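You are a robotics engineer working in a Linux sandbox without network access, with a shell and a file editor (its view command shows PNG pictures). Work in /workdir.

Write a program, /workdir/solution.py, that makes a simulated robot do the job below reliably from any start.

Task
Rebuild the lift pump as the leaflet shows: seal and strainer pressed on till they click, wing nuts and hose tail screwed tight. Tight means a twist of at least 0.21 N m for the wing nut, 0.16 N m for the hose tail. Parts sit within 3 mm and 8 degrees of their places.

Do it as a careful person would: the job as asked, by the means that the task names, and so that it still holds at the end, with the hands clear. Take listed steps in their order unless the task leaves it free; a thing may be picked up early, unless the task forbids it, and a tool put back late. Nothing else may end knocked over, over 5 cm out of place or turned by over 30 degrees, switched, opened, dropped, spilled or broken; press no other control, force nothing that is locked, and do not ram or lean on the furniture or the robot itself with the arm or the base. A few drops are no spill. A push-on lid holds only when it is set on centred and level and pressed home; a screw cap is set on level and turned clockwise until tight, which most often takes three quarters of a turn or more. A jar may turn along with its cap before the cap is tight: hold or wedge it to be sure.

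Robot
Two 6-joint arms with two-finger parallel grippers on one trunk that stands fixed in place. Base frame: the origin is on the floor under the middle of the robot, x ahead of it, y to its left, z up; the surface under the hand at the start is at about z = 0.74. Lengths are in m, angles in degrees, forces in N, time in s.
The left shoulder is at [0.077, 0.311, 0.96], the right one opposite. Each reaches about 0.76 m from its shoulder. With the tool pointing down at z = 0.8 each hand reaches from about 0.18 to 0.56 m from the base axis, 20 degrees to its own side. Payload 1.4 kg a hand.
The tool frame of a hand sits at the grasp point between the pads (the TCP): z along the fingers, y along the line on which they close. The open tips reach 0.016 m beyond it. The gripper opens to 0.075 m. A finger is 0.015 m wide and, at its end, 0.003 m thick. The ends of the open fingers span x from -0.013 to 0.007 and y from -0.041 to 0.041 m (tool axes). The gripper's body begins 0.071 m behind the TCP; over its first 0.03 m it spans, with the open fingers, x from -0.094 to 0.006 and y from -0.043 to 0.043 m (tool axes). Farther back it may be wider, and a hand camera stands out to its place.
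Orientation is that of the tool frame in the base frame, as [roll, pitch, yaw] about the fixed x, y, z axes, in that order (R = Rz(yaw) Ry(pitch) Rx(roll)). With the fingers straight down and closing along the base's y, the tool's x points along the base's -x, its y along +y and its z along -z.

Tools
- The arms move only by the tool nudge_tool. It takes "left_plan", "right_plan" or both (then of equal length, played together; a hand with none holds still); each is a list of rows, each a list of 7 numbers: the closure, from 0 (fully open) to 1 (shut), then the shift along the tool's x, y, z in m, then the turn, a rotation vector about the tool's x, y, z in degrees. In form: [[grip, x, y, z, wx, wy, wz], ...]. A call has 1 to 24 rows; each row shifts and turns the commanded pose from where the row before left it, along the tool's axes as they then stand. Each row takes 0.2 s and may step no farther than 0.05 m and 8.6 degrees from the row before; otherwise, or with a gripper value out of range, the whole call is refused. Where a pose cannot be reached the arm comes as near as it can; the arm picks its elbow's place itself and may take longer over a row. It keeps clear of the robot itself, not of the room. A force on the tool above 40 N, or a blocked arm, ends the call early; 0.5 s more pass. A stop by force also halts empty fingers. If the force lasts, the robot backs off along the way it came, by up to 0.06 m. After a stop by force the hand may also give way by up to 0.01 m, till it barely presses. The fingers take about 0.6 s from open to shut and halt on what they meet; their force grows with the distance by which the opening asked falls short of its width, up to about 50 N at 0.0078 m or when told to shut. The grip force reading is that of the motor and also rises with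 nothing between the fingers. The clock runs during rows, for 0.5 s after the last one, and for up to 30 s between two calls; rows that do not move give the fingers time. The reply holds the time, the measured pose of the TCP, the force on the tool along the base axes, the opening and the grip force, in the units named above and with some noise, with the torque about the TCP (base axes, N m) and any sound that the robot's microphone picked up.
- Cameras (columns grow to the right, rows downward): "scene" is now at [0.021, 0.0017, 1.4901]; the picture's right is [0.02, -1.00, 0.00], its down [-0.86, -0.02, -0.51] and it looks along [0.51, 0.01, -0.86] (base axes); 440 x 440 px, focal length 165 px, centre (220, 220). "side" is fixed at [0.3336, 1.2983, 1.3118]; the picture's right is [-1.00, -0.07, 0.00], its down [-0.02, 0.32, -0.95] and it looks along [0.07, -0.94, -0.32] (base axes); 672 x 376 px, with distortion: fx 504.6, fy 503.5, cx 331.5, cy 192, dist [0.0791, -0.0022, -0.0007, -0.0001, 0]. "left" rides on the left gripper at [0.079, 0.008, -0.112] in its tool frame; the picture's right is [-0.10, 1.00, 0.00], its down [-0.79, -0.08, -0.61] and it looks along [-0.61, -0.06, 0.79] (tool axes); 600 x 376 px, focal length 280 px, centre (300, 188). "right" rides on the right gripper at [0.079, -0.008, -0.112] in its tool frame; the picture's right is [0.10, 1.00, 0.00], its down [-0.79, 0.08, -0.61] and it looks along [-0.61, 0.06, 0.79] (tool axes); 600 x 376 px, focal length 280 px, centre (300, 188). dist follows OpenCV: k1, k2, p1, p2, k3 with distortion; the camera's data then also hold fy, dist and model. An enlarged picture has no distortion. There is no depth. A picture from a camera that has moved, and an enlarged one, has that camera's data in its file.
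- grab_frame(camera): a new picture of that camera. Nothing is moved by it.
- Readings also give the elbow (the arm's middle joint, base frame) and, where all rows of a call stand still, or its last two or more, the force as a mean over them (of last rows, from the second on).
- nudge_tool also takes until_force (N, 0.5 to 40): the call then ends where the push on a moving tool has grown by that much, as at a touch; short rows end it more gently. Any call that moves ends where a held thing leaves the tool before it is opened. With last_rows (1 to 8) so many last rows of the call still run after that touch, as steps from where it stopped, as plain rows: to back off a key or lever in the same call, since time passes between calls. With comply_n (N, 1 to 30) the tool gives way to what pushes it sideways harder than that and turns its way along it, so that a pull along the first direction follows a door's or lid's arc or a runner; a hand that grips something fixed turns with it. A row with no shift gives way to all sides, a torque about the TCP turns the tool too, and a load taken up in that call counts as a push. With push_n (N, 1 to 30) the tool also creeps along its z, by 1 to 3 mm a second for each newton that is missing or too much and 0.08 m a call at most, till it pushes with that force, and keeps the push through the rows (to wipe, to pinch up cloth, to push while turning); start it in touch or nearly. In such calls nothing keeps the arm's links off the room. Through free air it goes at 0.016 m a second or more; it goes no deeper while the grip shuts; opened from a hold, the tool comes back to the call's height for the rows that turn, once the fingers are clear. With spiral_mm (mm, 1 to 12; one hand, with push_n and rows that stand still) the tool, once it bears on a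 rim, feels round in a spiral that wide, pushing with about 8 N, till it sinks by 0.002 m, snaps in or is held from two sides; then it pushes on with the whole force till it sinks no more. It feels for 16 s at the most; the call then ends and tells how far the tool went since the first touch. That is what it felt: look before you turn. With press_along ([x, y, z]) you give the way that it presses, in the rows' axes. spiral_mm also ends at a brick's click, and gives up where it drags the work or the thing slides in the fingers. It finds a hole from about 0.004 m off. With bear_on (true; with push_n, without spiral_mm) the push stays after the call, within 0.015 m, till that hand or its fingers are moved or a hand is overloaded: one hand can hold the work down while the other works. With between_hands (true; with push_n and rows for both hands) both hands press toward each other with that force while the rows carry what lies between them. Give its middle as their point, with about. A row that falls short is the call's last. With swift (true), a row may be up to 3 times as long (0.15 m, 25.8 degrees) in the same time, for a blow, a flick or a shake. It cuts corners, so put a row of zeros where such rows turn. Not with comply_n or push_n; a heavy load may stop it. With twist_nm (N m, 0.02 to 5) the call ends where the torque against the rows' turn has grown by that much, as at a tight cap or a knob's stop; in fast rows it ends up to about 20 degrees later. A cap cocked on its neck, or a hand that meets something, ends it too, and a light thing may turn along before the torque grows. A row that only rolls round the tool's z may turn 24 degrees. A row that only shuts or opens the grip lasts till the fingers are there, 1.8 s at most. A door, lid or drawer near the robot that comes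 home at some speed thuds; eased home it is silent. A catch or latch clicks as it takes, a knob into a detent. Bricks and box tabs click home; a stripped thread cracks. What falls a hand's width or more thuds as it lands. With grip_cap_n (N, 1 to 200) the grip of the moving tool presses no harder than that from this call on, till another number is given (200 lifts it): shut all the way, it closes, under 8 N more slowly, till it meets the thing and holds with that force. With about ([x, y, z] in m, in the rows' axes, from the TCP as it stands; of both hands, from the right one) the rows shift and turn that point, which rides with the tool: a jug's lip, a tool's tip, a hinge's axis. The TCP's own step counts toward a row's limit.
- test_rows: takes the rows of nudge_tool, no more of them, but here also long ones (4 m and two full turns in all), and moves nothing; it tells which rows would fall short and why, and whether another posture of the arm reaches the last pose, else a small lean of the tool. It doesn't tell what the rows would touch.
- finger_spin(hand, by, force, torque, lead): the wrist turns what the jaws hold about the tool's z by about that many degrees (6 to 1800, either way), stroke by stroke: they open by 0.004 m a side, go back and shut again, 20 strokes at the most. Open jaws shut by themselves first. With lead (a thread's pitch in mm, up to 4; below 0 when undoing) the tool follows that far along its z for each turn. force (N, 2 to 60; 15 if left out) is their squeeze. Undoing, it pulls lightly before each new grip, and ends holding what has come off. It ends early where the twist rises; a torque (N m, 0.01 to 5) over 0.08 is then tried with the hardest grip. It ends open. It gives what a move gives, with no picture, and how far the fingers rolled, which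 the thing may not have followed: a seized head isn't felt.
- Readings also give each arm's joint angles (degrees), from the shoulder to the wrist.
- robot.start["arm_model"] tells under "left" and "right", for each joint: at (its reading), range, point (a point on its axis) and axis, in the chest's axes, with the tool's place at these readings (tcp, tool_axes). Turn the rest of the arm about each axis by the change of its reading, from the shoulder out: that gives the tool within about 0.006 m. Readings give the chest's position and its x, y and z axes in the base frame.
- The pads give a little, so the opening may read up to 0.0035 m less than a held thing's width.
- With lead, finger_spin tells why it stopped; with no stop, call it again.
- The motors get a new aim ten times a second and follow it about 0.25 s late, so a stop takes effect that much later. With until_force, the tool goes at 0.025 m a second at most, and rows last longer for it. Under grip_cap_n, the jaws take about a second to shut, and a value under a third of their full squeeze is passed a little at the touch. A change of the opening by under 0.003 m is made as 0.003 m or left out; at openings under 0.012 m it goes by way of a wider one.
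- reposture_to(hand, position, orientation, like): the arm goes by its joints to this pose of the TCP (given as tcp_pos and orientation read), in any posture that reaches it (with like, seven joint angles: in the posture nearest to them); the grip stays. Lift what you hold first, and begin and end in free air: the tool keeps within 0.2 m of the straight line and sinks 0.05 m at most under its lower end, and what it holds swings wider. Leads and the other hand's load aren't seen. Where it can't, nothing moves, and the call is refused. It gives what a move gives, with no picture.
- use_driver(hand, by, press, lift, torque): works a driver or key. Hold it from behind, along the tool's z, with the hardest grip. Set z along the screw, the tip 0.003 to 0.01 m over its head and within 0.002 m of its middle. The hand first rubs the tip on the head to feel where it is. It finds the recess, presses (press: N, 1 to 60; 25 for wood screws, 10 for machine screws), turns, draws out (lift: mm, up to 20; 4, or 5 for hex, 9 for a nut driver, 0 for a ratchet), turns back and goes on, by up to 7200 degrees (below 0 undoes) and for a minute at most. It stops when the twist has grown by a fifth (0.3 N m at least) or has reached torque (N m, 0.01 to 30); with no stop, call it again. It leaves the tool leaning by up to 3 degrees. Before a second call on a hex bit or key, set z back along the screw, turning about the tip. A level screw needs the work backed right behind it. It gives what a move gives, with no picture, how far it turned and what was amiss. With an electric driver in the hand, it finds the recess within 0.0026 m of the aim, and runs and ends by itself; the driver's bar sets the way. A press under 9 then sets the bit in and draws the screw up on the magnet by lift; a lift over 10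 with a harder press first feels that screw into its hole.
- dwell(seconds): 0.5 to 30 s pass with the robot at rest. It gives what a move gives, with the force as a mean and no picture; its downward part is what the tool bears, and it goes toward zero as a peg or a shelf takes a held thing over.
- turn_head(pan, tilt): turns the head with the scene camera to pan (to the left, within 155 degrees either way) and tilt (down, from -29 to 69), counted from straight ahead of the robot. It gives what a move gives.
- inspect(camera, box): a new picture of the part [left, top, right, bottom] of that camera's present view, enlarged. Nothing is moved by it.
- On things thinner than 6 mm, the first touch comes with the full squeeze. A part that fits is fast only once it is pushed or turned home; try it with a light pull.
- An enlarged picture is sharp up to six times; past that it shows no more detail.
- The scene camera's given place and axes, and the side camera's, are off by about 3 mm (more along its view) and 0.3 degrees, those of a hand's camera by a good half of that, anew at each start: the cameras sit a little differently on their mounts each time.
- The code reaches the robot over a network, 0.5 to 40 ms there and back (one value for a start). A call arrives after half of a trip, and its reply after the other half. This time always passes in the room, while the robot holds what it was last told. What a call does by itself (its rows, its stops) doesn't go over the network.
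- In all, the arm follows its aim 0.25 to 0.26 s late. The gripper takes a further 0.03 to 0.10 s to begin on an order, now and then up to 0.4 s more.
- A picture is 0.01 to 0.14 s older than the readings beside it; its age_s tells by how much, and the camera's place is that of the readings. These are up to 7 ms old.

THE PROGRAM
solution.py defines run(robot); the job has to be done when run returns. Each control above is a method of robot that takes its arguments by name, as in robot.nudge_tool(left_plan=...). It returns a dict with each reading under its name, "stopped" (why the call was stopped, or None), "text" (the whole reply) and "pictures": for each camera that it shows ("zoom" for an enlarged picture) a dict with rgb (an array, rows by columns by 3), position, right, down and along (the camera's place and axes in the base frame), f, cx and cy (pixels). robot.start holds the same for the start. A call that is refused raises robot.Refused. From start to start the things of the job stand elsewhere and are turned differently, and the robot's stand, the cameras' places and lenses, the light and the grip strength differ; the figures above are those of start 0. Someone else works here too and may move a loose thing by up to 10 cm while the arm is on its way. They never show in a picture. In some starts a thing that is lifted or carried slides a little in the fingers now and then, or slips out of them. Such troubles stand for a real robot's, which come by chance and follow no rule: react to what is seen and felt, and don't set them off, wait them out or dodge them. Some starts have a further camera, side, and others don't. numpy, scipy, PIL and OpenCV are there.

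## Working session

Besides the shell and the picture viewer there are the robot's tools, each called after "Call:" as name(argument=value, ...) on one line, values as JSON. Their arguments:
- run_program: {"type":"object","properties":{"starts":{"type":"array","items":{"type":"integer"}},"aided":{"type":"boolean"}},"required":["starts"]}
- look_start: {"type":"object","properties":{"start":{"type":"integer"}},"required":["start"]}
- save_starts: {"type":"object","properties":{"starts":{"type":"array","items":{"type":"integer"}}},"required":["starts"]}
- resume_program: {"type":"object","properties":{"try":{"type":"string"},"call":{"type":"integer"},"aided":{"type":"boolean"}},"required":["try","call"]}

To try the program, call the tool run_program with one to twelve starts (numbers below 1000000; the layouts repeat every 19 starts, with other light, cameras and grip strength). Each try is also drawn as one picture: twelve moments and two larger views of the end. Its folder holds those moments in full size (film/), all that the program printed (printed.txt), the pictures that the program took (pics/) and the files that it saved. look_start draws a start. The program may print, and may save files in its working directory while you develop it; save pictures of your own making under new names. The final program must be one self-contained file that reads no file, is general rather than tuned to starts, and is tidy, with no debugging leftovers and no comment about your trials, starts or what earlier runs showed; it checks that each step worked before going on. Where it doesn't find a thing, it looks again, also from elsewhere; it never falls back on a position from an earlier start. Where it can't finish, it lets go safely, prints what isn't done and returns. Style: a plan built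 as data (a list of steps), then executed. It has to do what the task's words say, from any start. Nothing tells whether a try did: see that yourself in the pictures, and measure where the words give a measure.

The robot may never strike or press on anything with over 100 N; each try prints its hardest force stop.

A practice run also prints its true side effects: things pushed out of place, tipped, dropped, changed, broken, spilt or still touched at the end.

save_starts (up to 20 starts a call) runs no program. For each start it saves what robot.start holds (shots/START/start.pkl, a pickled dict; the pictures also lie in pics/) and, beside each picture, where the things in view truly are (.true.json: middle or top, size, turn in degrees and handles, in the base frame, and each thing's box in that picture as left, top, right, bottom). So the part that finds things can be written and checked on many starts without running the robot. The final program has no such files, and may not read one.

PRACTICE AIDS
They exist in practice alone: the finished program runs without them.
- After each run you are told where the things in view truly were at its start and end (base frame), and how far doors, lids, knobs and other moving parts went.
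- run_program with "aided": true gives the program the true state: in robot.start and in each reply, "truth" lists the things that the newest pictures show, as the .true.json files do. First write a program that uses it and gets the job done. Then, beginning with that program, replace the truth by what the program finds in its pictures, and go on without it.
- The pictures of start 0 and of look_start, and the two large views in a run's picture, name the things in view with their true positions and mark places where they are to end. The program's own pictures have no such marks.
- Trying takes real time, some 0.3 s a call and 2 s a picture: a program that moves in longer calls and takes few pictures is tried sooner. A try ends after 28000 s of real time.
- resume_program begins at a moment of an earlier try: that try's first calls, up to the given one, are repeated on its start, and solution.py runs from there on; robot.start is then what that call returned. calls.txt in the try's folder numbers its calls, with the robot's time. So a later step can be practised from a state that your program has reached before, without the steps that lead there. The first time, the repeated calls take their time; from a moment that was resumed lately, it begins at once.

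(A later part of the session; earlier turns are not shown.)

```bash
cd /workdir && cat build.sh && wc -l dev/{head,geo,vis,kin,models,arm,plan,find,job}.py && cat dev/job.py
```

```text
#!/bin/bash
# usage: build.sh experiment [checkpoint.pkl]  (dev build with harness);  build.sh final
cd /workdir/dev
if [ "$1" = final ]; then cat head.py geo.py vis.py kin.py models.py arm.py plan.py find.py job.py > ../solution.py; else
cat geo.py vis.py kin.py models.py arm.py plan.py find.py job.py truth.py dog.py harness.py > ../solution.py
if [ -n "$2" ]; then python3 - <<PY >> ../solution.py
import base64,zlib,sys
sys.path.insert(0,'/workdir/dev')
from off import *
b=open('/workdir/$2','rb').read(); print('BLOB = %r' % base64.b64encode(zlib.compress(b)))
print('resume at call', loads(b)['calls'], file=sys.stderr)
PY
else echo "BLOB = None" >> ../solution.py; fi
cat $1.py >> ../solution.py; fi
python3 -c "import ast;ast.parse(open('/workdir/solution.py').read())"
     7 dev/head.py
   243 dev/geo.py
   189 dev/vis.py
    77 dev/kin.py
   185 dev/models.py
   240 dev/arm.py
   360 dev/plan.py
   216 dev/find.py
   669 dev/job.py
  2186 total


# ---------------------------------------------------------------- the plan

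# Heights of the part's foot over the board: where it first meets the pump (entry), below which it is surely on
# (caught), where the hand lets go (release) and where it ends (seat). push: the force with which it is borne down
# while still held; press: the fingertips' opening to press it home with; click: it has to click; twist: the least
# torque at which it is tight; over: the parts that it shuts in, which are looked at once more before it goes on.
Step = collections.namedtuple('Step', 'part place entry caught release seat push press click twist over',
                              defaults=(0, 0, False, 0, ()))

PLAN = [
    Step(SEAL, (0, 0), 79, 76, 61, 56.4, press=12, click=True),
    Step(IMPELLER, (0, 0), 79, 76.5, 66, 64.7, push=27, press=9),
    Step(GASKET, (0, 0), STUD_TOP, 81, 69, 66.2),
    Step(COVER, (0, 0), STUD_TOP, 81, 71, 70, over=(IMPELLER, GASKET)),
    Step(NUT, polar(STUD_CIRCLE, STUDS[0])[:2], STUD_TOP, 84.8, 83.5, 76.5, twist=0.21, over=(COVER,)),
    Step(NUT, polar(STUD_CIRCLE, STUDS[1])[:2], STUD_TOP, 84.8, 83.5, 76.5, twist=0.21),
    Step(NUT, polar(STUD_CIRCLE, STUDS[2])[:2], STUD_TOP, 84.8, 83.5, 76.5, twist=0.21),
    Step(STRAINER, (0, 0), 93.5, 90.5, 85.5, 83.5, press=8, click=True),
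    Step(POPPET, OUTLET, 84.1, 80, 66, 60),
    Step(TAIL, OUTLET, 98, 83.4, 82, 76.4, twist=0.16, over=(POPPET,)),
]

TRIES = 12
TURNING_OPENING = 42


# ---------------------------------------------------------------- moving and looking

class Crew:
    """Both arms and the cameras at the bench."""

    def __init__(self, robot):
        self.robot, self.arms = robot, [Arm(robot, hand) for hand in ('left', 'right')]
        self.bench = self.scene_fix = self.scene_eye = None
        self.todo, self.begun, self.runners_up = list(PLAN), False, []

    def balls(self, arm):
        balls = hand_balls(round(arm.opening))
        if arm.held:
            points = apply(arm.held.T, arm.held.part.points[::5])
            balls = np.vstack([balls, np.c_[points, np.zeros(len(points))]])
        return balls

    def parking(self, arm):
        side = np.sign(arm.chain.base[1, 3])
        return tool_pose((290, side * 370, 985), side * 17, 15)

    def is_parked(self, arm):
        return norm(gap(arm.tool(), self.parking(arm))) < 30

    def park(self, *arms):
        for arm in arms:
            if not self.is_parked(arm):
                self.swing(arm, self.parking(arm))

    def swing(self, arm, T):
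        """Take the hand to T through free air; the turret arrives slowly, for it has play."""
        arm.regain()
        goal = arm.joints(T)
        short = np.eye(6)[0] * np.clip(goal[0] - arm.q[0], -1, 1)
        way = self.bench.route(arm, goal - short, self.balls(arm)) if self.bench else [goal - short]
        arm.follow([*way, goal - short, goal - short / 2, goal])

    def travel(self, arm, T):
        self.park(*[other for other in self.arms if other is not arm])
        try:
            self.swing(arm, T)
        except Trouble:
            self.bench.mishaps.append(T)
            raise

    def rise(self, arm, opening=None):
        """Go straight up, letting go first if an opening is given."""
        if opening:
            arm.held = None
            arm.grip(opening)
        arm.regain()
        above = shifted(arm.tool(), (HOVER - 5) * EZ)
        if arm.held and self.bench.from_stand(apply(above @ arm.held.T, arm.held.part.points)).min() < 12:
            above = shifted(above, 15 * EX)
        if arm.chain.leeway(arm.rough_joints(above)) > 0:
            arm.glide(above)
        else:
            arm.follow([arm.q - 5 * np.eye(6)[1]])

    def occluders(self, arm):
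        """What may hide things from the arm's camera."""
        tool = arm.tool()
        others = [(hand_shape(arm.opening), tool), *self.bench.scenery()]
        return others + ([(arm.held.part.shape, tool @ arm.held.T)] if arm.held else [])

    def sight_kit(self, arm, wide=False):
        """Correct the arm's idea of its place by a look at the pump, and if wide at the whole board."""
        pump = apply(self.bench.board, 45 * EZ)
        pictures = [arm.look()] if wide else []
        if not wide or pictures[0].contains(pump, 30):
            pictures.append(arm.look(pump, 75))
        return arm.learn(pictures, KIT, self.bench.board, arm.camera, self.occluders(arm))

    def viewpoint(self, arm, point, yaw, tilt, distance):
        """The tool pose from which the camera sees point just beyond the fingertips."""
        camera = tool_pose((0, 0, 0), yaw, tilt) @ arm.lens
        return tool_pose(point - distance * camera[:3, :3] @ unit(np.array([0, -0.33, 1])) - camera[:3, 3], yaw, tilt)

    def calibrate(self, arm):
        """Learn where the arm's camera and fingers truly are, from the fingers and the pump as it sees them."""
        target = apply(self.bench.board, 50 * EZ)
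        ahead = bearing(target - arm.chain.base[:3, 3])
        side, good = np.sign(arm.chain.base[1, 3]), 0
        for turn, tilt, distance in [(0, 15, 270), (-50, 30, 240), (0, 45, 260), (55, 15, 230), (-85, -5, 240),
                                     (20, 30, 250), (-25, 20, 250)]:
            views = [self.viewpoint(arm, target, ahead + side * turn * (1 - tame), tilt + (40 - tilt) * tame, distance)
                     for tame in (0, 0.2, 0.4, 0.6)]
            views = [T for T in views if arm.chain.leeway(arm.rough_joints(T)) > 2 and self.bench.clearance(arm, self.balls(arm), T) > 20]
            if not views:
                continue
            self.travel(arm, views[0])
            if not good:
                arm.learn([arm.look(apply(arm.tool(), (0, 0, 2)), 36)], open_fingers(), np.eye(4), arm.mount)
            good += self.sight_kit(arm, wide=True)
            if good == 4:
                break
        if good < 3:
            raise Trouble('the %s camera does not find the pump' % arm.hand)
        arm.wood = wood_colour(arm.look(), self.bench.board, self.occluders(arm))

    def go_and_see(self, points):
        """Bring a hand's camera to where it has a clear view of the points; that arm, or None."""
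        bench, point, points = self.bench, points.mean(0), points[::len(points) // 40 + 1]
        views = [(arm, self.viewpoint(arm, point, bearing(point - arm.chain.base[:3, 3]) + turn, tilt, 215 + back), back)
                 for arm in self.arms for turn in range(-120, 121, 20) for tilt in range(-20, 61, 10) for back in (0, 35, 70)]
        costs = np.array([bench.effort(arm, T) + tool_tilt(T) / 15 + self.is_parked(arm) + back / 12 for arm, T, back in views])
        least, best = np.inf, None
        for k, in cheapest(costs, len(costs)):
            if costs[k] > least:
                break
            arm, T, _ = views[k]
            hidden = bench.unseen(points, (T @ arm.lens)[:3, 3]).mean()
            cost = costs[k] + 15 * hidden + 60 * hidden ** 3
            if cost < least and bench.clearance(arm, hand_balls(FULL_OPENING), T) > 15:
                least, best = cost, (arm, T)
        if best:
            arm, T = best
            if arm.opening < FULL_OPENING - 20:
                arm.grip(FULL_OPENING)
            self.travel(arm, T)
            return arm

    def survey(self):
        """Find the kit, the clutter and the parts that are still loose with the scene camera."""
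        self.park(*self.arms)
        picture, bench = overview(self.robot), self.bench
        if bench:
            picture.at = self.scene_fix @ picture.at
        others = [(thing.part.shape, thing.T) for thing in bench.built] if bench else []
        seen = find_board(picture, others)
        board = pose((*seen[:2, 3], BOARD_TOP)) @ spin(bearing(seen[:3, 0]))
        if not bench:
            bench, self.scene_fix = Bench(board), board @ inv(seen)
            picture.at = self.scene_fix @ picture.at
        elif norm(gap(bench.board, board) * (1, 1, 0, 0, 0, 4)) > 2.5:
            bench.move_board(board)
        leaflet = find_leaflet(picture, bench.board)
        if leaflet is None and bench.leaflet is None:
            raise Trouble('the leaflet is not to be seen')
        bench.leaflet = bench.leaflet if leaflet is None else leaflet
        bench.stand = fit([picture], STAND, np.eye(4), np.eye(4), spread((8, 0.1, 0.1), 0.01), (), (24, 12, 6, 3)).T
        picture.wood = wood_colour(picture, bench.board)
        bench.map_table(picture)
        others = [(PUMP, bench.board), *bench.scenery()]
        self.bench, self.scene_eye, bench.loose, self.runners_up = bench, picture.at[:3, 3], [], []
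        for part in PARTS:
            count = sum(step.part is part for step in self.todo)
            if count:
                pixels = blobs(bench, picture, part, others)[:count + 2]
                found = [Thing(part, sighting.T) for sighting in spot(bench, picture, part, others, pixels)]
                bench.loose += found[:count]
                self.runners_up += found[count:]
                others += [(part.shape, thing.T) for thing in found[:count]]

    def sight(self, arm, thing, reach, anyhow=False):
        """Find a loose thing anew within reach of its place: lying much as it did, or else anyhow."""
        bench, part = self.bench, thing.part
        picture, others = arm.look(thing.middle, part.radius + reach), self.occluders(arm) + [(PUMP, bench.board)]
        found = [identify(bench, picture, part, [thing.T], min(reach, 10), others)]
        if anyhow:
            pixels = sorted(blobs(bench, picture, part, others)[:3], key=lambda uv: norm(uv - picture.project(thing.middle)))
            found += spot(bench, picture, part, others, pixels[:1])
        colourless = part is NUT or thing.height > 50
        found[0].sure |= colourless and found[0].share > 0.3
        best = max(found, key=lambda sighting: sighting.score)
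        if anyhow and not best.sure and best.overlap > 0.4:
            guesses = [turned(sighting.T, apply(sighting.T, part.middle), polar(lean, a))
                       for sighting in found for lean in (12, 24, 36) for a in range(0, 360, 30)]
            best = identify(bench, picture, part, guesses, 10, others, leaning=True)
        if best.sure:
            thing.T = read_marks(picture, part, best.T) if anyhow else best.T
        return best.sure

    def sight_held(self, arm, slack, least):
        """Measure how the held part sits between the fingers; whether at least that share of its edges is seen.

        slack scales how far it has likely slid.
        """
        held = arm.held
        if arm.opening < 3:
            raise Trouble('the %s is not in the hand' % held.part.name)
        picture = arm.look(apply(arm.tool(), held.middle), held.part.radius + 8).but(at=arm.mount())
        spot, lever = held.grasp.spot, np.eye(6)
        lever[:3, 3:] = np.radians(np.cross(np.eye(3), held.T[:3, 3] - spot)).T

        def measure(slack):
            doubt = spread((slack, 0.5, slack), (2, 3 * slack, 2)) + spread(0, (0, 0, 3 * slack), held.T[:3, :3])
            swings = np.arange(-2, 3) * 3 * slack if held.part.period > 15 else [0]
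            guesses = [turned(held.T, spot, held.T[:3, 2] * a + EY * b) for a in swings for b in np.arange(-1, 2) * 4 * slack]
            return trace(picture, held.part, guesses, 2 * slack, lever @ doubt @ lever.T, [(hand_shape(arm.opening), np.eye(4))])

        result = measure(slack)
        if result.share < 0.3 and (slid := measure(4)).share > 0.3:
            result = slid
        if result.share > least:
            held.T = result.T
        return result.share > least

    def sweep(self):
        """Pictures of the whole table by the hands' cameras, with the arm; first of what the scene camera cannot see."""
        bench = self.bench
        P = bench.MAP[4::2, ::2].reshape(-1, 3)
        P = P[bench.on_table(P) & (bench.from_clutter(P) > 0) & (P[:, 0] < 720)]
        P[:, 2] = bench.ground(P) + 5
        P = P[~LEAFLET.hides(P, self.scene_eye, bench.leaflet) & (bench.gaps(P) > 4)]
        patch = norm(P[:, None] - grid(range(185, 700, 120), range(-420, 421, 140), [TABLE_TOP]).reshape(-1, 3)).argmin(1)
        urge = bench.unseen(P, self.scene_eye) * np.exp(-(P[:, 1] / 400) ** 2) + 0.02
        for _ in range(36):
            group = patch == np.bincount(patch, urge).argmax()
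            if urge[group].sum() < 0.3:
                return
            group &= urge > urge[group].max() / 3
            urge[group] /= 4
            try:
                arm = self.go_and_see(P[group])
            except Trouble:
                continue
            if arm:
                picture = arm.look(P[group].mean(0), 110)
                near = picture.contains(P, 25) & (norm(P - picture.at[:3, 3]) < 340)
                urge[near & ~picture.hidden(P, self.occluders(arm) + [(PUMP, bench.board)])] = 0
                yield arm, picture

    def candidates(self, part):
        """Things that may be the part: those known, those in a new overview, then what a hand's camera turns up.

        That camera goes over the table, and at last over the pump.
        """
        bench = self.bench
        yield from [thing for thing in bench.loose if thing.part is part][:1]
        self.survey()
        yield from [thing for thing in bench.loose + self.runners_up if thing.part is part]
        for arm, picture in self.sweep():
            others = self.occluders(arm) + [(PUMP, bench.board)] + [(thing.part.shape, thing.T) for thing in bench.loose]
            for sighting in spot(bench, picture, part, others, blobs(bench, picture, part, others)[:2]):
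                if sighting.merit > 0.6:
                    yield Thing(part, sighting.T)
        top = bench.board @ pose(78 * EZ)
        if arm := self.go_and_see(Thing(COVER, top).crown):
            self.sight_kit(arm)
            picture, hand = arm.look(top[:3, 3], part.radius + 50), self.occluders(arm)[:1]
            yield from [Thing(part, result.T) for result in perches(bench, picture, part, top[:3, 3], hand)[:1]]
< truncated lines 297-395 >
...in range(0, 360, 2)]) if step.twist or held.part.period == 15 else held.part.spins
        T = seat @ spins @ inv(held.T)
        if like is not None:
            return T[turn_between(T, like).argmin()]
        opening = release_opening(held.grasp)
        if step.twist:
            low, high, _ = free_turn(self.bench, arm, seat, inv(held.T), opening)
            return seat @ spin(high - 5) @ inv(held.T) if high - low > 50 else None
        for k in cheapest(self.bench.effort(arm, T)):
            if self.bench.clearance(arm, hand_balls(opening), T[k]) > -1:
                return T[k]

    def feel_in(self, arm, T):
        """Lower the tool past T, stirring it if it is held up on a rim; whether it got there."""
        arm.lower(arm.tool()[2, 3] - T[2, 3] + 3.5)
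        for radius in (4, 6, 8):
            over = arm.tool()[2, 3] - T[2, 3]
            if over < 0:
                break
            ring = [arm.joints(shifted(T, polar(radius, a, over))) + arm.lead(-2.5 * EZ) for a in range(0, 451, 45)]
            arm.run([*ring, arm.joints(shifted(T, -5 * EZ))])
        return arm.tool()[2, 3] < T[2, 3]

    def bear_down(self, arm, most, done):
        """Push straight down, ever harder, till done() or up to the force most."""
        with contextlib.suppress(Stopped):
            for force in range(most % 5 + 5, most + 1, 5):
                arm.run([arm.q + arm.lead(-force * EZ)], 0.4)
                if done():
                    break
        arm.relax()

    def check_under(self, arm, step):
        """Look whether the parts that the step shuts in are still home; the step of one that is not is to be done again."""
        for earlier in [earlier for earlier in PLAN if earlier.part in step.over]:
            self.bench.built = [thing for thing in self.bench.built if thing.part is not earlier.part]
            self.todo.insert(0, earlier)
            self.tick_off(self.find_on_seat(arm, earlier))

    def put_on(self, arm, step):
        """Put the held part on its place and let go; False if it is held so that it cannot go there."""
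        def at(height):
            return shifted(T, (height - step.release) * EZ)

        for _ in range(4):
            T = self.fitting_pose(arm, step)
            if T is None:
                return False
            self.travel(arm, at(step.entry + (38 if step.over else 22)))
            self.begun = True
            self.check_under(arm, step)
            for height in (step.entry + 9, step.entry + 3):
                self.sight_kit(arm)
                if not self.sight_held(arm, 1, 0.2):
                    raise Trouble('the %s sits oddly in the hand' % step.part.name)
                T = self.fitting_pose(arm, step, like=T)
                (arm.glide if height > step.entry + 5 else arm.settle)(at(height))
            if self.feel_in(arm, at(step.caught)) and (not step.twist or self.start_thread(arm, step, T)):
                break
            self.rise(arm)
        else:
            raise Trouble('the %s does not go on' % step.part.name)
        if step.push:
            self.bear_down(arm, step.push, lambda: arm.tool()[2, 3] < at(step.seat - 3)[2, 3])
        elif not step.twist:
            arm.lower(arm.tool(arm.aim)[2, 3] - T[2, 3] + 3)
        self.rise(arm, release_opening(arm.held.grasp))
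        return True

    def start_thread(self, arm, step, T):
        """Turn the held part on as far as the wrist goes, bearing on it lightly; whether it then stands a light pull."""
        seat = self.seat(step, step.release)
        low = free_turn(self.bench, arm, seat, inv(seat) @ T, release_opening(arm.held.grasp))[0]
        sweep = (-low) % 360
        path = [arm.joints(turned(T, seat[:3, 3], -a * EZ)) for a in np.linspace(0, sweep, int(sweep / 12) + 2)[1:]]
        arm.run(arm.ahead(path + arm.lead(-2.5 * EZ)), 2)
        level = arm.tool()[2, 3]
        arm.run([arm.q + arm.lead(5 * EZ)], 0.4)
        lift = arm.tool()[2, 3] - level
        arm.relax()
        return lift < 5

    def find_on_seat(self, arm, step):
        """The step's part as the arm's camera sees it on its place, home or not, even cocked; None if it is not there."""
        part, heights = step.part, np.linspace(step.seat, step.caught, int((step.caught - step.seat) / 6) + 2)
        self.sight_kit(arm)
        picture = arm.look(apply(self.seat(step, heights.mean()), part.middle), part.radius + 14)
        guesses = [self.seat(step, z) @ spin(a) for z in heights for a in (range(0, 180, 10) if part is NUT else [0])]
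        others = self.occluders(arm) + [(PUMP, self.bench.board)]
        result = trace(picture, part, guesses, 4, spread((0.4, 0.4, 4), (2, 2, 8)), others)
        if result.share < 0.28 and not step.twist:
            guesses = [turned(T, self.seat(step, step.entry)[:3, 3], polar(10, a)) for T in guesses for a in range(0, 360, 45)]
            cocked = trace(picture, part, guesses, 4, spread((1, 1, 4), (5, 5, 8)), others)
            result = cocked if cocked.share > result.share + 0.1 else result
        off = gap(self.seat(step), result.T)
        if result.share > 0.22 and norm(off[:2]) < 3.5 and off[2] > -1.8 and angle_between(result.T[:3, 2], EZ) < 20:
            return Thing(part, result.T)

    def is_home(self, step, thing):
        return thing.height < step.seat + 2.2 and angle_between(thing.T[:3, 2], EZ) < 7

    def tick_off(self, thing):
        """Count the next step as done, if the thing seen on its place is home."""
        step = self.todo[0]
        if not thing or not self.is_home(step, thing):
            raise Trouble('the %s is not home' % step.part.name)
        self.bench.built.append(thing)
        del self.todo[0]

    def has_clicked(self):
        return any(sound in arm.heard for arm in self.arms for sound in ('snap', 'click'))

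    def press(self, step, thing, most):
        """Press the part home with two fingertips, till it clicks or with the force most."""
        bench, top = self.bench, apply(self.seat(step), 2 * step.part.middle)
        ways = [(arm, tool_pose(top, bearing(top - arm.chain.base[:3, 3]) + turn, tilt) @ pose((-5.5, 0, -16)))
                for arm in self.arms for turn in range(-60, 61, 15) for tilt in range(15, 46, 5)]
        costs = np.array([bench.effort(arm, T) + self.is_parked(arm) for arm, T in ways])
        ways = [ways[k] for k, in cheapest(costs, 60)]
        free = [(arm, T) for arm, T in ways if bench.clearance(arm, hand_balls(step.press), T) > 1]
        if not free:
            raise Trouble('there is no room to press the %s' % step.part.name)
        (arm, T), touch = free[0], thing.height - step.seat
        clear = max(touch, step.entry + BOARD_TOP - top[2])
        self.travel(arm, shifted(T, (clear + 20) * EZ))
        arm.grip(step.press)
        self.sight_kit(arm)
        arm.settle(shifted(T, (clear + 3) * EZ))
        if not self.feel_in(arm, shifted(T, max(touch + 2, clear - 3) * EZ)):
            raise Trouble('the fingertips do not reach the %s' % step.part.name)
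        arm.lower(arm.tool(arm.aim)[2, 3] - T[2, 3] - touch + 5)
        self.bear_down(arm, most, lambda: step.click and self.has_clicked())
        self.rise(arm)
        arm.grip(FULL_OPENING - 15)
        return arm

    def way_to_turn(self, step):
        """The best arm to turn the step's part, the tool's pose on that part, and the yaws between which it turns."""
        seat, ways = self.seat(step), []
        for arm, tilt in itertools.product(self.arms, range(10, 61, 5)):
            steep = max(tilt - 35, 0)
            hold = tool_pose((9 + steep / 5) * EZ, 0, tilt) @ pose((1.5 - min(tilt, 45) / 8, 0, steep / 8 - 13))
            low, high, elbow = free_turn(self.bench, arm, shifted(seat, 1.5 * EZ), hold, TURNING_OPENING)
            stroke = min(high - low, 215)
            worth = 0.4 * stroke + 60 * ((stroke + 6) // 90) + 2 * elbow - abs(tilt - 17) - 15 * self.is_parked(arm)
            if stroke > 58:
                ways.append((worth - 12 * self.bench.bad_luck(seat @ spin(high) @ hold), arm, hold, low, high))
        if not ways:
            raise Trouble('there is no room to turn the %s' % step.part.name)
        return max(ways, key=lambda way: way[0])[1:]

    def screw(self, step, thing):
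        """Turn the part, looking at it before each stroke, till it has proved tight in two different grips."""
        seat, (arm, hold, low, high) = self.seat(step), self.way_to_turn(step)

        def tool(yaw, lift=0.0):
            return shifted(seat, (rest + lift) * EZ) @ spin(yaw) @ hold

        def arc(start, end, lift=0.0):
            return [arm.joints(tool(yaw, lift)) for yaw in np.linspace(start, end, int(abs(end - start) / 20) + 2)[1:]]

        rest = least = thing.height - step.seat
        arm.grip(TURNING_OPENING)
        self.travel(arm, tool(high, 30))
        self.bench.mishaps.append(tool(high))
        self.sight_kit(arm)
        arm.glide(tool(high, 3))
        idle, firm, end = 0, 0, low
        while idle < 1300:
            thing = self.find_on_seat(arm, step)
            if not thing:
                raise Trouble('the %s is not on its thread' % step.part.name)
            rest, start = thing.height - step.seat, high
            gently = rest < 3 or firm
            if step.part is NUT:
                square = high - (high - bearing((inv(seat) @ thing.T)[:3, 0]) + 12) % 90 + 12
                start = min(high, square if gently and square > low + 35 else square + 12)
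            if firm and start < end + 45 and start > low + 120:
                start -= 90
            idle, least = (0, rest) if rest < least - 0.5 else (idle + max(start - low, 90), least)
            grip = [*arc(high, start), arm.joints(tool(start)), 0]
            turn = list(arc(start, low) + arm.lead(-(2.5 if rest > step.release - step.seat - 1.5 else 0.5) * EZ))
            try:
                arm.run(arm.ahead(grip if gently else grip + turn), 3, squeeze=HARD if gently else 30)
                twist = self.tighten(arm, step, turn, firm) if gently else 0
            except Stopped:
                if arm.opening > 3:
                    raise
                twist = 0
                arm.let_go(TURNING_OPENING)
            firm = firm + (twist > step.twist + 0.05) if twist > step.twist - 0.05 else 0
            if firm == 2:
                self.bench.mishaps.pop()
                self.rise(arm)
                return arm
            end = low + (bearing((inv(seat) @ arm.tool() @ inv(hold))[:3, 0]) - low + 30) % 360 - 30
            arm.follow([TURNING_OPENING, arm.joints(tool(end, 3)), *arc(end, high, 3)], 3)
        raise Trouble('the %s does not screw down' % step.part.name)

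    def tighten(self, arm, step, turn, firm):
        """Turn till the twist rises, unless the part was firm before, then in small steps till it is tight; the twist."""
        width, most = arm.opening, 0
        if not firm:
            with contextlib.suppress(Stopped):
                arm.run(arm.ahead(turn), 2, twist_nm=0.15)
                return 0
        T, axis = arm.tool(), self.seat(step)[:3, 3]
        with contextlib.suppress(Stopped):
            for angle in np.arange(3, min(turn_between(T, arm.tool(turn[-1])) + 8, 30 if firm else 50), 3.5):
                if most > step.twist + 0.13 or abs(arm.opening - width) > 1.5:
                    break
                arm.run([arm.joints(turned(T, axis, -angle * EZ))])
                most = max(most, arm.wringing())
        arm.let_go(TURNING_OPENING)
        return most

    def bring(self, step):
        """Fetch the step's part, turning it upright on the way if need be, and put it on its place; the arm that did."""
        for _ in range(7):
            thing = self.locate(step.part)
            move = self.reach_for(thing)
            if self.take(thing, move) and move.direct and self.put_on(move.arm, step):
                return move.arm
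            self.set_down(move.arm)
        raise Trouble('the %s does not come into a good grip' % step.part.name)

    def carry_out(self, step):
        """One step of the plan, or what is left of it."""
        part, thing = step.part, None
        if self.begun:
            arm = self.go_and_see(Thing(part, self.seat(step, step.caught)).crown)
            thing = arm and self.find_on_seat(arm, step)
        if thing and not (step.press or step.twist or self.is_home(step, thing)):
            self.bench.loose.insert(0, thing)
            thing = None
        if not thing:
            for arm in self.arms:
                arm.heard = ''
            arm = self.bring(step)
            thing = self.find_on_seat(arm, step)
        if thing and step.twist:
            thing = self.find_on_seat(self.screw(step, thing), step)
        for most in (27, 31, 34) if step.press else ():
            if thing and (thing.height > step.seat + 1.5 or step.click and not self.has_clicked()):
                thing = self.find_on_seat(self.press(step, thing, most), step)
        self.tick_off(thing)
        self.begun = False

    def advance(self, left):
        """Carry out steps till no more than so many are left."""
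        while len(self.todo) > left:
            self.carry_out(self.todo[0])

    def get_ready(self, again):
        """Find everything and calibrate both arms; again means with the head turned otherwise."""
        self.bench = None
        self.robot.turn_head(pan=(0, 6, -6)[again % 3], tilt=(60, 55, 65)[again % 3])
        self.survey()
        for arm in self.arms:
            self.calibrate(arm)

    def recover(self):
        """Free both hands, whatever they were at, and park them."""
        for arm in self.arms:
            if self.is_parked(arm) and not arm.held:
                continue
            arm.relax()
            if not arm.held or arm.opening < 3:
                arm.held = None
                arm.grip(min(max(arm.opening + 12, 30), FULL_OPENING))
            if self.bench and self.bench.clearance(arm, self.balls(arm), arm.tool()) < 15:
                self.rise(arm)
            if arm.held:
                self.set_down(arm)
            self.park(arm)

    def persist(self, action):
        """Try an action, which is told how often it has failed, till it succeeds; whether it did."""
        for failures in range(TRIES):
            try:
                if failures:
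                    self.recover()
                action(failures)
                return True
            except Exception as trouble:
                print('Trouble:', trouble)
        return False

    def work(self):
        going = self.persist(self.get_ready)
        for left in reversed(range(len(PLAN))):
            going = going and self.persist(lambda failures: self.advance(left))
        self.persist(lambda failures: self.recover())
        if self.todo:
            print('Not done:', ', '.join(step.part.name for step in self.todo))
        else:
            print('The pump is rebuilt.')


def run(robot):
    Job(robot).work()
```

```bash
cd /workdir && sed -n 295,398p dev/job.py && cat dev/arm.py
```

```text
class Job(Crew):
    def seat(self, step, height=None):
        return self.bench.board @ pose((*step.place, height or step.seat))

    def errand(self, part):
        """What the planner needs to know of the part's next step."""
        step = next(step for step in self.todo if step.part is part)
        return self.bench, self.arms, self.seat(step, step.release), bool(step.twist)

    def reach_for(self, thing):
        """Bring an open hand over the thing, ready for the Move that is returned."""
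        move = next_move(*self.errand(thing.part), thing)
        for _ in range(4):
            if not move:
                self.bench.mishaps += [thing.T] * 2
                raise Trouble('the %s cannot be got at' % thing.part.name)
            move.arm.grip(move.opening)
            self.travel(move.arm, shifted(move.start, HOVER * EZ))
            if self.bench.unseen(thing.crown, move.arm.camera()[:3, 3]).mean() > 0.5:
                self.sight_kit(move.arm, wide=True)
            elif not (self.sight(move.arm, thing, 8) or self.sight(move.arm, thing, 20, anyhow=True)):
                self.bench.mishaps.append(move.start)
                raise Trouble('the %s is not where it was' % thing.part.name)
            old, move = move, next_move(*self.errand(thing.part), thing, near=move)
            if move and move.arm is old.arm and norm(gap(old.start, move.start)) < 20:
                if abs(move.opening - old.opening) > 2:
                    move.arm.grip(move.opening)
                return move
        raise Trouble('the place of the %s stays in doubt' % thing.part.name)

    def take(self, thing, move):
        """Grip the thing from the hover above it and lift it; whether it is seen to sit well in the hand.

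        One that is only to be set down better is taken gently, with the fingertips on the ground if that is near.
        """
        arm, grasp, planned = move.arm, move.grasp, thing.middle
        self.bench.mishaps.append(move.start)
        start = shifted(move.start, (0 if move.direct else 3) * EZ)
        arm.glide(shifted(start, 22 * EZ))
        arm.glide(start, step=8)
        self.sight(arm, thing, 4)
        start = shifted(start, np.clip(thing.middle - planned, -4, 4))
        if norm(gap(arm.tool(), start)[:3]) > 1.5:
            arm.glide(start)
        if not move.direct:
            arm.lower(arm.tool()[2, 3] - start[2, 3] + 5)
        arm.grip(0, HARD if move.direct else 18)
        if arm.opening < 3:
            raise Trouble('the fingers missed the %s' % thing.part.name)
        T = inv(grasp.T) if -6 < arm.opening - grasp.width < 4 else thing.part.pinched(inv(grasp.T), arm.opening)
        arm.held = Thing(thing.part, inv(grasp.T) if T is None else T, grasp)
        self.bench.loose.remove(thing)
        self.rise(arm)
        if not self.sight_held(arm, 2, 0.3) or T is None:
            return False
        self.bench.mishaps.pop()
        return True

    def set_down(self, arm):
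        """Put what the arm holds on a free spot."""
        held = arm.held
        T = set_down_pose(self.bench, arm, functools.partial(choose, *self.errand(held.part), tries=200))
        self.travel(arm, shifted(T, 25 * EZ))
        self.sight_kit(arm, wide=True)
        arm.glide(T, step=6)
        arm.lower(2)
        arm.relax()
        self.bench.loose.insert(0, Thing(held.part, held.part.settled(T @ held.T)))
        self.rise(arm, min(held.grasp.width + 16, FULL_OPENING))

    def fitting_pose(self, arm, step, like=None):
        """The tool pose at which the held part is on its place, to be let go: one near like, or the best; or None."""
        held, seat = arm.held, self.seat(step, step.release)
        spins = np.array([spin(a) for a in range(0, 360, 2)]) if step.twist or held.part.period == 15 else held.part.spins
        T = seat @ spins @ inv(held.T)
        if like is not None:
            return T[turn_between(T, like).argmin()]
        opening = release_opening(held.grasp)
        if step.twist:
            low, high, _ = free_turn(self.bench, arm, seat, inv(held.T), opening)
            return seat @ spin(high - 5) @ inv(held.T) if high - low > 50 else None
        for k in cheapest(self.bench.effort(arm, T)):
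            if self.bench.clearance(arm, hand_balls(opening), T[k]) > -1:
                return T[k]

    def feel_in(self, arm, T):
        """Lower the tool past T, stirring it if it is held up on a rim; whether it got there."""
        arm.lower(arm.tool()[2, 3] - T[2, 3] + 3.5)
        for radius in (4, 6, 8):
            over = arm.tool()[2, 3] - T[2, 3]
            if over < 0:
                break
            ring = [arm.joints(shifted(T, polar(radius, a, over))) + arm.lead(-2.5 * EZ) for a in range(0, 451, 45)]
            arm.run([*ring, arm.joints(shifted(T, -5 * EZ))])
        return arm.tool()[2, 3] < T[2, 3]

    def bear_down(self, arm, most, done):
        """Push straight down, ever harder, till done() or up to the force most."""
        with contextlib.suppress(Stopped):
            for force in range(most % 5 + 5, most + 1, 5):
                arm.run([arm.q + arm.lead(-force * EZ)], 0.4)
                if done():
                    break


# ---------------------------------------------------------------- one arm, calibrated by its own camera

FULL_OPENING, HARD = 75.0, 200.0
FRICTION = np.array([0.15, 0.33, 0.25, 0.2, 0.22, 0.22])
STIFFNESS = np.array([70, 70, 70, 14, 10, 10.0])
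ELBOW_KNEES = np.array([66, 56, 46])
# What parts the true pose from the reading: joint offsets, sag under weight, backlash, the stand, the
# camera's mount, a rest that holds only near the present posture, and a drift as the elbow stretches.
ERROR_MEAN = np.r_[[0] * 6, 0, 0.02, 0, 0.3, 0.6, 0, -0.15, -0.04, -0.01, -0.03, -0.06, -0.06, [0] * 27]
ERROR_SPREAD = np.r_[1, 1, 1, 3.5, 2, 2, 0, 0.06, 0.1, 0.3, 0.6, 0.8, [0.04] * 6, 14, 7, 5, 0.7, 1, 0.7,
                     [1.6] * 3, [0.2] * 3, [0.45] * 3, [0.08] * 3, [0.25, 0.15, 0.06] * 3]
MOUNT, REST = slice(24, 30), slice(30, 36)


class Trouble(Exception):
    """A step that went otherwise than planned."""


class Stopped(Trouble):
    """A move that ended early."""


class Arm:
    """Poses given to it and told by it are the true ones of the fingers, in the bench's frame."""

    def __init__(self, robot, hand):
        self.robot, self.hand = robot, hand
        self.chain = Chain(robot.start, hand)
        self.view = robot.start['pictures'][hand]
        self.lens = inv(read_pose(robot.start, hand)) @ camera_pose(self.view)
        self.error, self.cov = ERROR_MEAN.copy(), np.diag(ERROR_SPREAD ** 2)
        self.q = self.aim = self.chain.inverse(read_pose(robot.start, hand))
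        self.way, self.trim = np.zeros(6), np.zeros(6)
        self.closure, self.cap, self.adrift = 0.0, HARD, False
        self.wood, self.held, self.heard = None, None, ''
        self.note(robot.start)

    def tool(self, q=None, error=None):
        q, error = self.q if q is None else q, self.error if error is None else error
        offset, sag, slack, stand, _, rest = error[:36].reshape(6, 6)
        T = self.chain.forward(q + offset + sag * self.chain.load(q + offset) + slack * self.way)
        T = moved(self.chain.base, stand) @ inv(self.chain.base) @ T @ moved(np.eye(4), rest)
        return shifted(T, np.maximum(ELBOW_KNEES - q[2], 0) @ error[36:].reshape(3, 3))

    def mount(self, error=None):
        return moved(np.eye(4), (self.error if error is None else error)[MOUNT]) @ self.lens

    def camera(self, error=None):
        return self.tool(None, error) @ self.mount(error)

    def rough_joints(self, T, rounds=1):
        """Joint readings for one tool pose or an array of them, but for sag and backlash."""
        offset, _, _, stand, _, rest = self.error[:36].reshape(6, 6)
        level = self.chain.base @ inv(moved(self.chain.base, stand))
        T, drift = T @ inv(moved(np.eye(4), rest)), np.zeros(np.shape(T))
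        for _ in range(rounds + 1):
            q = self.chain.inverse(level @ (T - drift)) - offset
            drift[..., :3, 3] = np.maximum(ELBOW_KNEES - q[..., 2:3], 0) @ self.error[36:].reshape(3, 3)
            if not drift.any():
                break
        return q

    def joints(self, T, way=None):
        offset, sag, slack = self.error[:18].reshape(3, 6)
        q = self.rough_joints(T, 6)
        if np.isnan(q).any():
            raise Trouble('a pose is out of reach')
        return q - sag * self.chain.load(q + offset) - slack * (self.way if way is None else way)

    def note(self, reply):
        """Take in the readings of a reply."""
        q = self.chain.inverse(read_pose(reply, self.hand))
        if np.isnan(q).any():
            q = np.array(reply[self.hand + '_joint angles'])[JOINTS]
        decay = np.ones(len(self.error))
        decay[REST] = np.exp(-norm(q - self.q) / 25)
        self.error = self.error * decay
        self.cov = self.cov * np.outer(decay, decay) + np.diag((1 - decay ** 2) * ERROR_SPREAD ** 2)
        self.q, self.opening = q, reply[self.hand + '_opening'] * 1000
        self.twist = reply[self.hand + '_wrist_torque'][2]
        self.heard += str(reply.get('heard') or '')
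        return reply

    def rows(self, path, pace):
        """Rows that lead the motors' aim through path: joint angles, or a number for a new opening."""
        rows, limit = [], np.array([49.5, 8.55]) * pace
        for goal in path:
            if np.isscalar(goal):
                self.closure, goal = float(np.clip(1 - goal / FULL_OPENING, 0, 1)), self.aim
            for count in range(1, 200):
                poses = [self.chain.forward(q) for q in np.linspace(self.aim, goal, count + 1)]
                steps = np.array([gap(np.eye(4), inv(a) @ b) for a, b in zip(poses, poses[1:])]).round(5)
                if (norm(steps.reshape(-1, 2, 3)) < limit).all() and np.abs(goal - self.aim).max() < 14 * pace * count:
                    break
            rows += [[self.closure, *(step[:3] / 1000).tolist(), *step[3:].tolist()] for step in steps]
            self.way, self.aim = np.clip(self.way + (goal - self.aim) / FRICTION, -1, 1), goal
        return rows

    def run(self, path, pace=1.0, squeeze=None, **options):
        """Aim the motors along path at a pace of up to 3; squeeze sets the grip's limit in N."""
        rows = self.rows(path, pace)
        if pace > 1:
            options['swift'] = True
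        if squeeze not in (None, self.cap):
            options['grip_cap_n'] = self.cap = squeeze
        for first in range(0, len(rows), 24):
            reply = self.note(self.robot.nudge_tool(**{self.hand + '_plan': rows[first:first + 24]}, **options))
            if reply['stopped'] or 'short' in reply['text']:
                miss = norm(gap(self.tool(), self.tool(self.aim)).reshape(2, 3)).max()
                self.aim, self.adrift = self.q, True
                if reply['stopped'] or miss > 6:
                    raise Stopped(reply['stopped'] or 'the arm fell short')
                return

    def regain(self):
        """In free air: make the motors' aim known again after a call that ended early."""
        if self.adrift:
            T, self.adrift = self.chain.forward(self.aim), False
            self.note(self.robot.reposture_to(
                hand=self.hand, position=(T[:3, 3] / 1000).tolist(),
                orientation=Rotation.from_matrix(T[:3, :3]).as_euler('xyz', degrees=True).tolist()))

    def ahead(self, path):
        """The aims that bring the joints through path, ahead of it by what friction takes."""
        way, q, aims = self.way, self.q, []
        for goal in path:
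            if not np.isscalar(goal):
                way, q = np.clip(way + (goal - q) / FRICTION, -1, 1), goal
                goal = goal + FRICTION * way
            aims.append(goal)
        return aims

    def follow(self, path, pace=1.0):
        """Bring the joints through path and come to rest gently."""
        last = path[-1] - [self.q, *path][-2]
        size = np.abs(last).max()
        brakes = [path[-1] - last * short / size for short in (1.3, 0.4) if size > 1.5 * short]
        self.run(self.ahead([*path[:-1], *brakes, path[-1]]), pace)

    def glide(self, T, step=25.0):
        """Go to T in a straight line."""
        start = self.tool()
        d = gap(start, T)
        count = int(max(norm(d[:3]) / step, norm(d[3:]) / 8)) + 1
        self.follow([self.joints(moved(start, d * i / count)) for i in range(1, count + 1)])

    def settle(self, T, within=0.7, tries=5):
        """Come down on T, each joint from one side, again and again till the tool is within so many mm."""
        drop = self.joints(T) - self.joints(shifted(T, 8 * EZ))
        way = np.where(np.abs(drop) > 0.1, np.sign(drop), 1)
        run_up = way * np.maximum(np.abs(drop), (0.6, 0.9, 0.9, 0.9, 0.9, 0.9))
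        self.trim = np.clip(self.trim, -0.3, 0.4)
        for failures in range(tries):
            goal = self.joints(T, way)
            aim = goal + (FRICTION + self.trim) * way
            self.run([aim - run_up * share - 2 * FRICTION * way * (share == 1) for share in (1, 1, 0.6, 0.3, 0)])
            miss = norm(gap(self.tool(), T)[:3] * (1, 1, 0.5))
            self.trim = np.clip(self.trim + (0.4 if miss < 1.5 else 0.7) * (goal - self.q) * way, -1.2, 1.2)
            if miss < within + 0.1 * failures:
                break

    def lead(self, force):
        """How far the aim must lead the joints for the tool to exert a force."""
        here = self.chain.forward(self.q)
        J = np.array([gap(here, self.chain.forward(self.q + d))[:3] / 0.01 for d in 0.01 * np.eye(6)])
        return np.degrees(J @ np.degrees(force) / 1000 / STIFFNESS)

    def wringing(self):
        """The clockwise torque about the vertical that the hand surely exerts: by its last joint's lag and by the reading."""
        lag = np.radians((self.aim - self.q)[5] - 1) * STIFFNESS[5]
        return min(lag / -self.tool()[2, 2], self.twist + 0.08)

    def lower(self, depth):
        """Move the motors' aim straight down, gently."""
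        T = self.tool()
        lag, count = self.aim - self.joints(T), int(abs(depth) / 3) + 2
        self.run([lag + self.joints(shifted(T, -depth * EZ * i / count)) for i in range(1, count + 1)])

    def relax(self):
        """Stop pushing and twisting."""
        self.run([self.q], 0.5)

    def grip(self, opening, squeeze=HARD):
        self.run([opening], squeeze=squeeze)

    def let_go(self, opening):
        self.relax()
        self.grip(opening)
        self.regain()

    def look(self, point=None, radius=0.0):
        """A picture by the hand's camera, enlarged to a ball round point if one is given."""
        here = Picture(self.view, self.camera())
        half = 0 if point is None else np.clip(radius * here.f / max(here.local(point)[2], 60), 31, 188)
        if point is None or half == 188:
            shot = self.robot.grab_frame(camera=self.hand)['pictures'][self.hand]
        else:
            half = half * here.size / here.size[1]
            middle = np.clip(here.project(point), half, here.size - half)
            box = np.round(np.r_[middle - half, middle + half]).astype(int).tolist()
            shot = self.robot.inspect(camera=self.hand, box=box)['pictures']['zoom']
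        q = self.chain.inverse(camera_pose(shot) @ inv(self.lens))
        self.q = self.q if np.isnan(q).any() else q
        return Picture(shot, self.camera(), self.wood)

    def learn(self, pictures, shape, T, place, others=()):
        """Correct the arm's errors by pictures of a shape known to be at T; place(error) is the camera's pose."""
        at = place(self.error)
        pictures = [picture.but(at=at) for picture in pictures]

        def seeming(error):
            return gap(T, at @ inv(place(error)) @ T)

        H = np.array([seeming(self.error + d) / 0.01 for d in 0.01 * np.eye(len(self.error))]).T
        widest = min(pictures, key=lambda picture: picture.f)
        surprise, needed, best = np.zeros(len(self.error)), 0.34, None
        surprise[REST] = 6, 6, 6, 0.6, 0.6, 0.6
        for cov in (self.cov, self.cov + np.diag(surprise ** 2)):
            S = H @ cov @ H.T + spread(0.02, 0.005)
            doubt = np.sqrt(np.trace(S[:3, :3])) * widest.f / norm(T[:3, 3] - at[:3, 3])
            guess = T
            if doubt > 3:
                rolls = (0,) if doubt < 20 else (-6, -4, -2, 0, 2, 4, 6)
                guesses = [moved(T, np.r_[0, 0, 0, at[:3, 2] * a]) for a in rolls]
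                found = search(widest.shrunk(3), shape, guesses, min(doubt, 27), others)
                guess = fit([widest], shape, found[0][1], T, S, others, (8, 5, 3)).T if found else T
            result = fit(pictures, shape, guess, T, S, others, (8, 5, 3, 3))
            d, weight = gap(T, result.T), np.linalg.inv(S)
            if result.share > needed and d @ weight @ d < 50:
                needed, best = result.share + 0.06, (d, cov, cov @ H.T @ weight, S - np.linalg.inv(result.info + weight))
                if result.share > 0.5:
                    break
        if best:
            d, cov, gain, learnt = best
            for _ in range(3):
                self.error = self.error + gain @ (d - seeming(self.error))
            self.cov = cov - gain @ learnt @ gain.T
        return bool(best)
```

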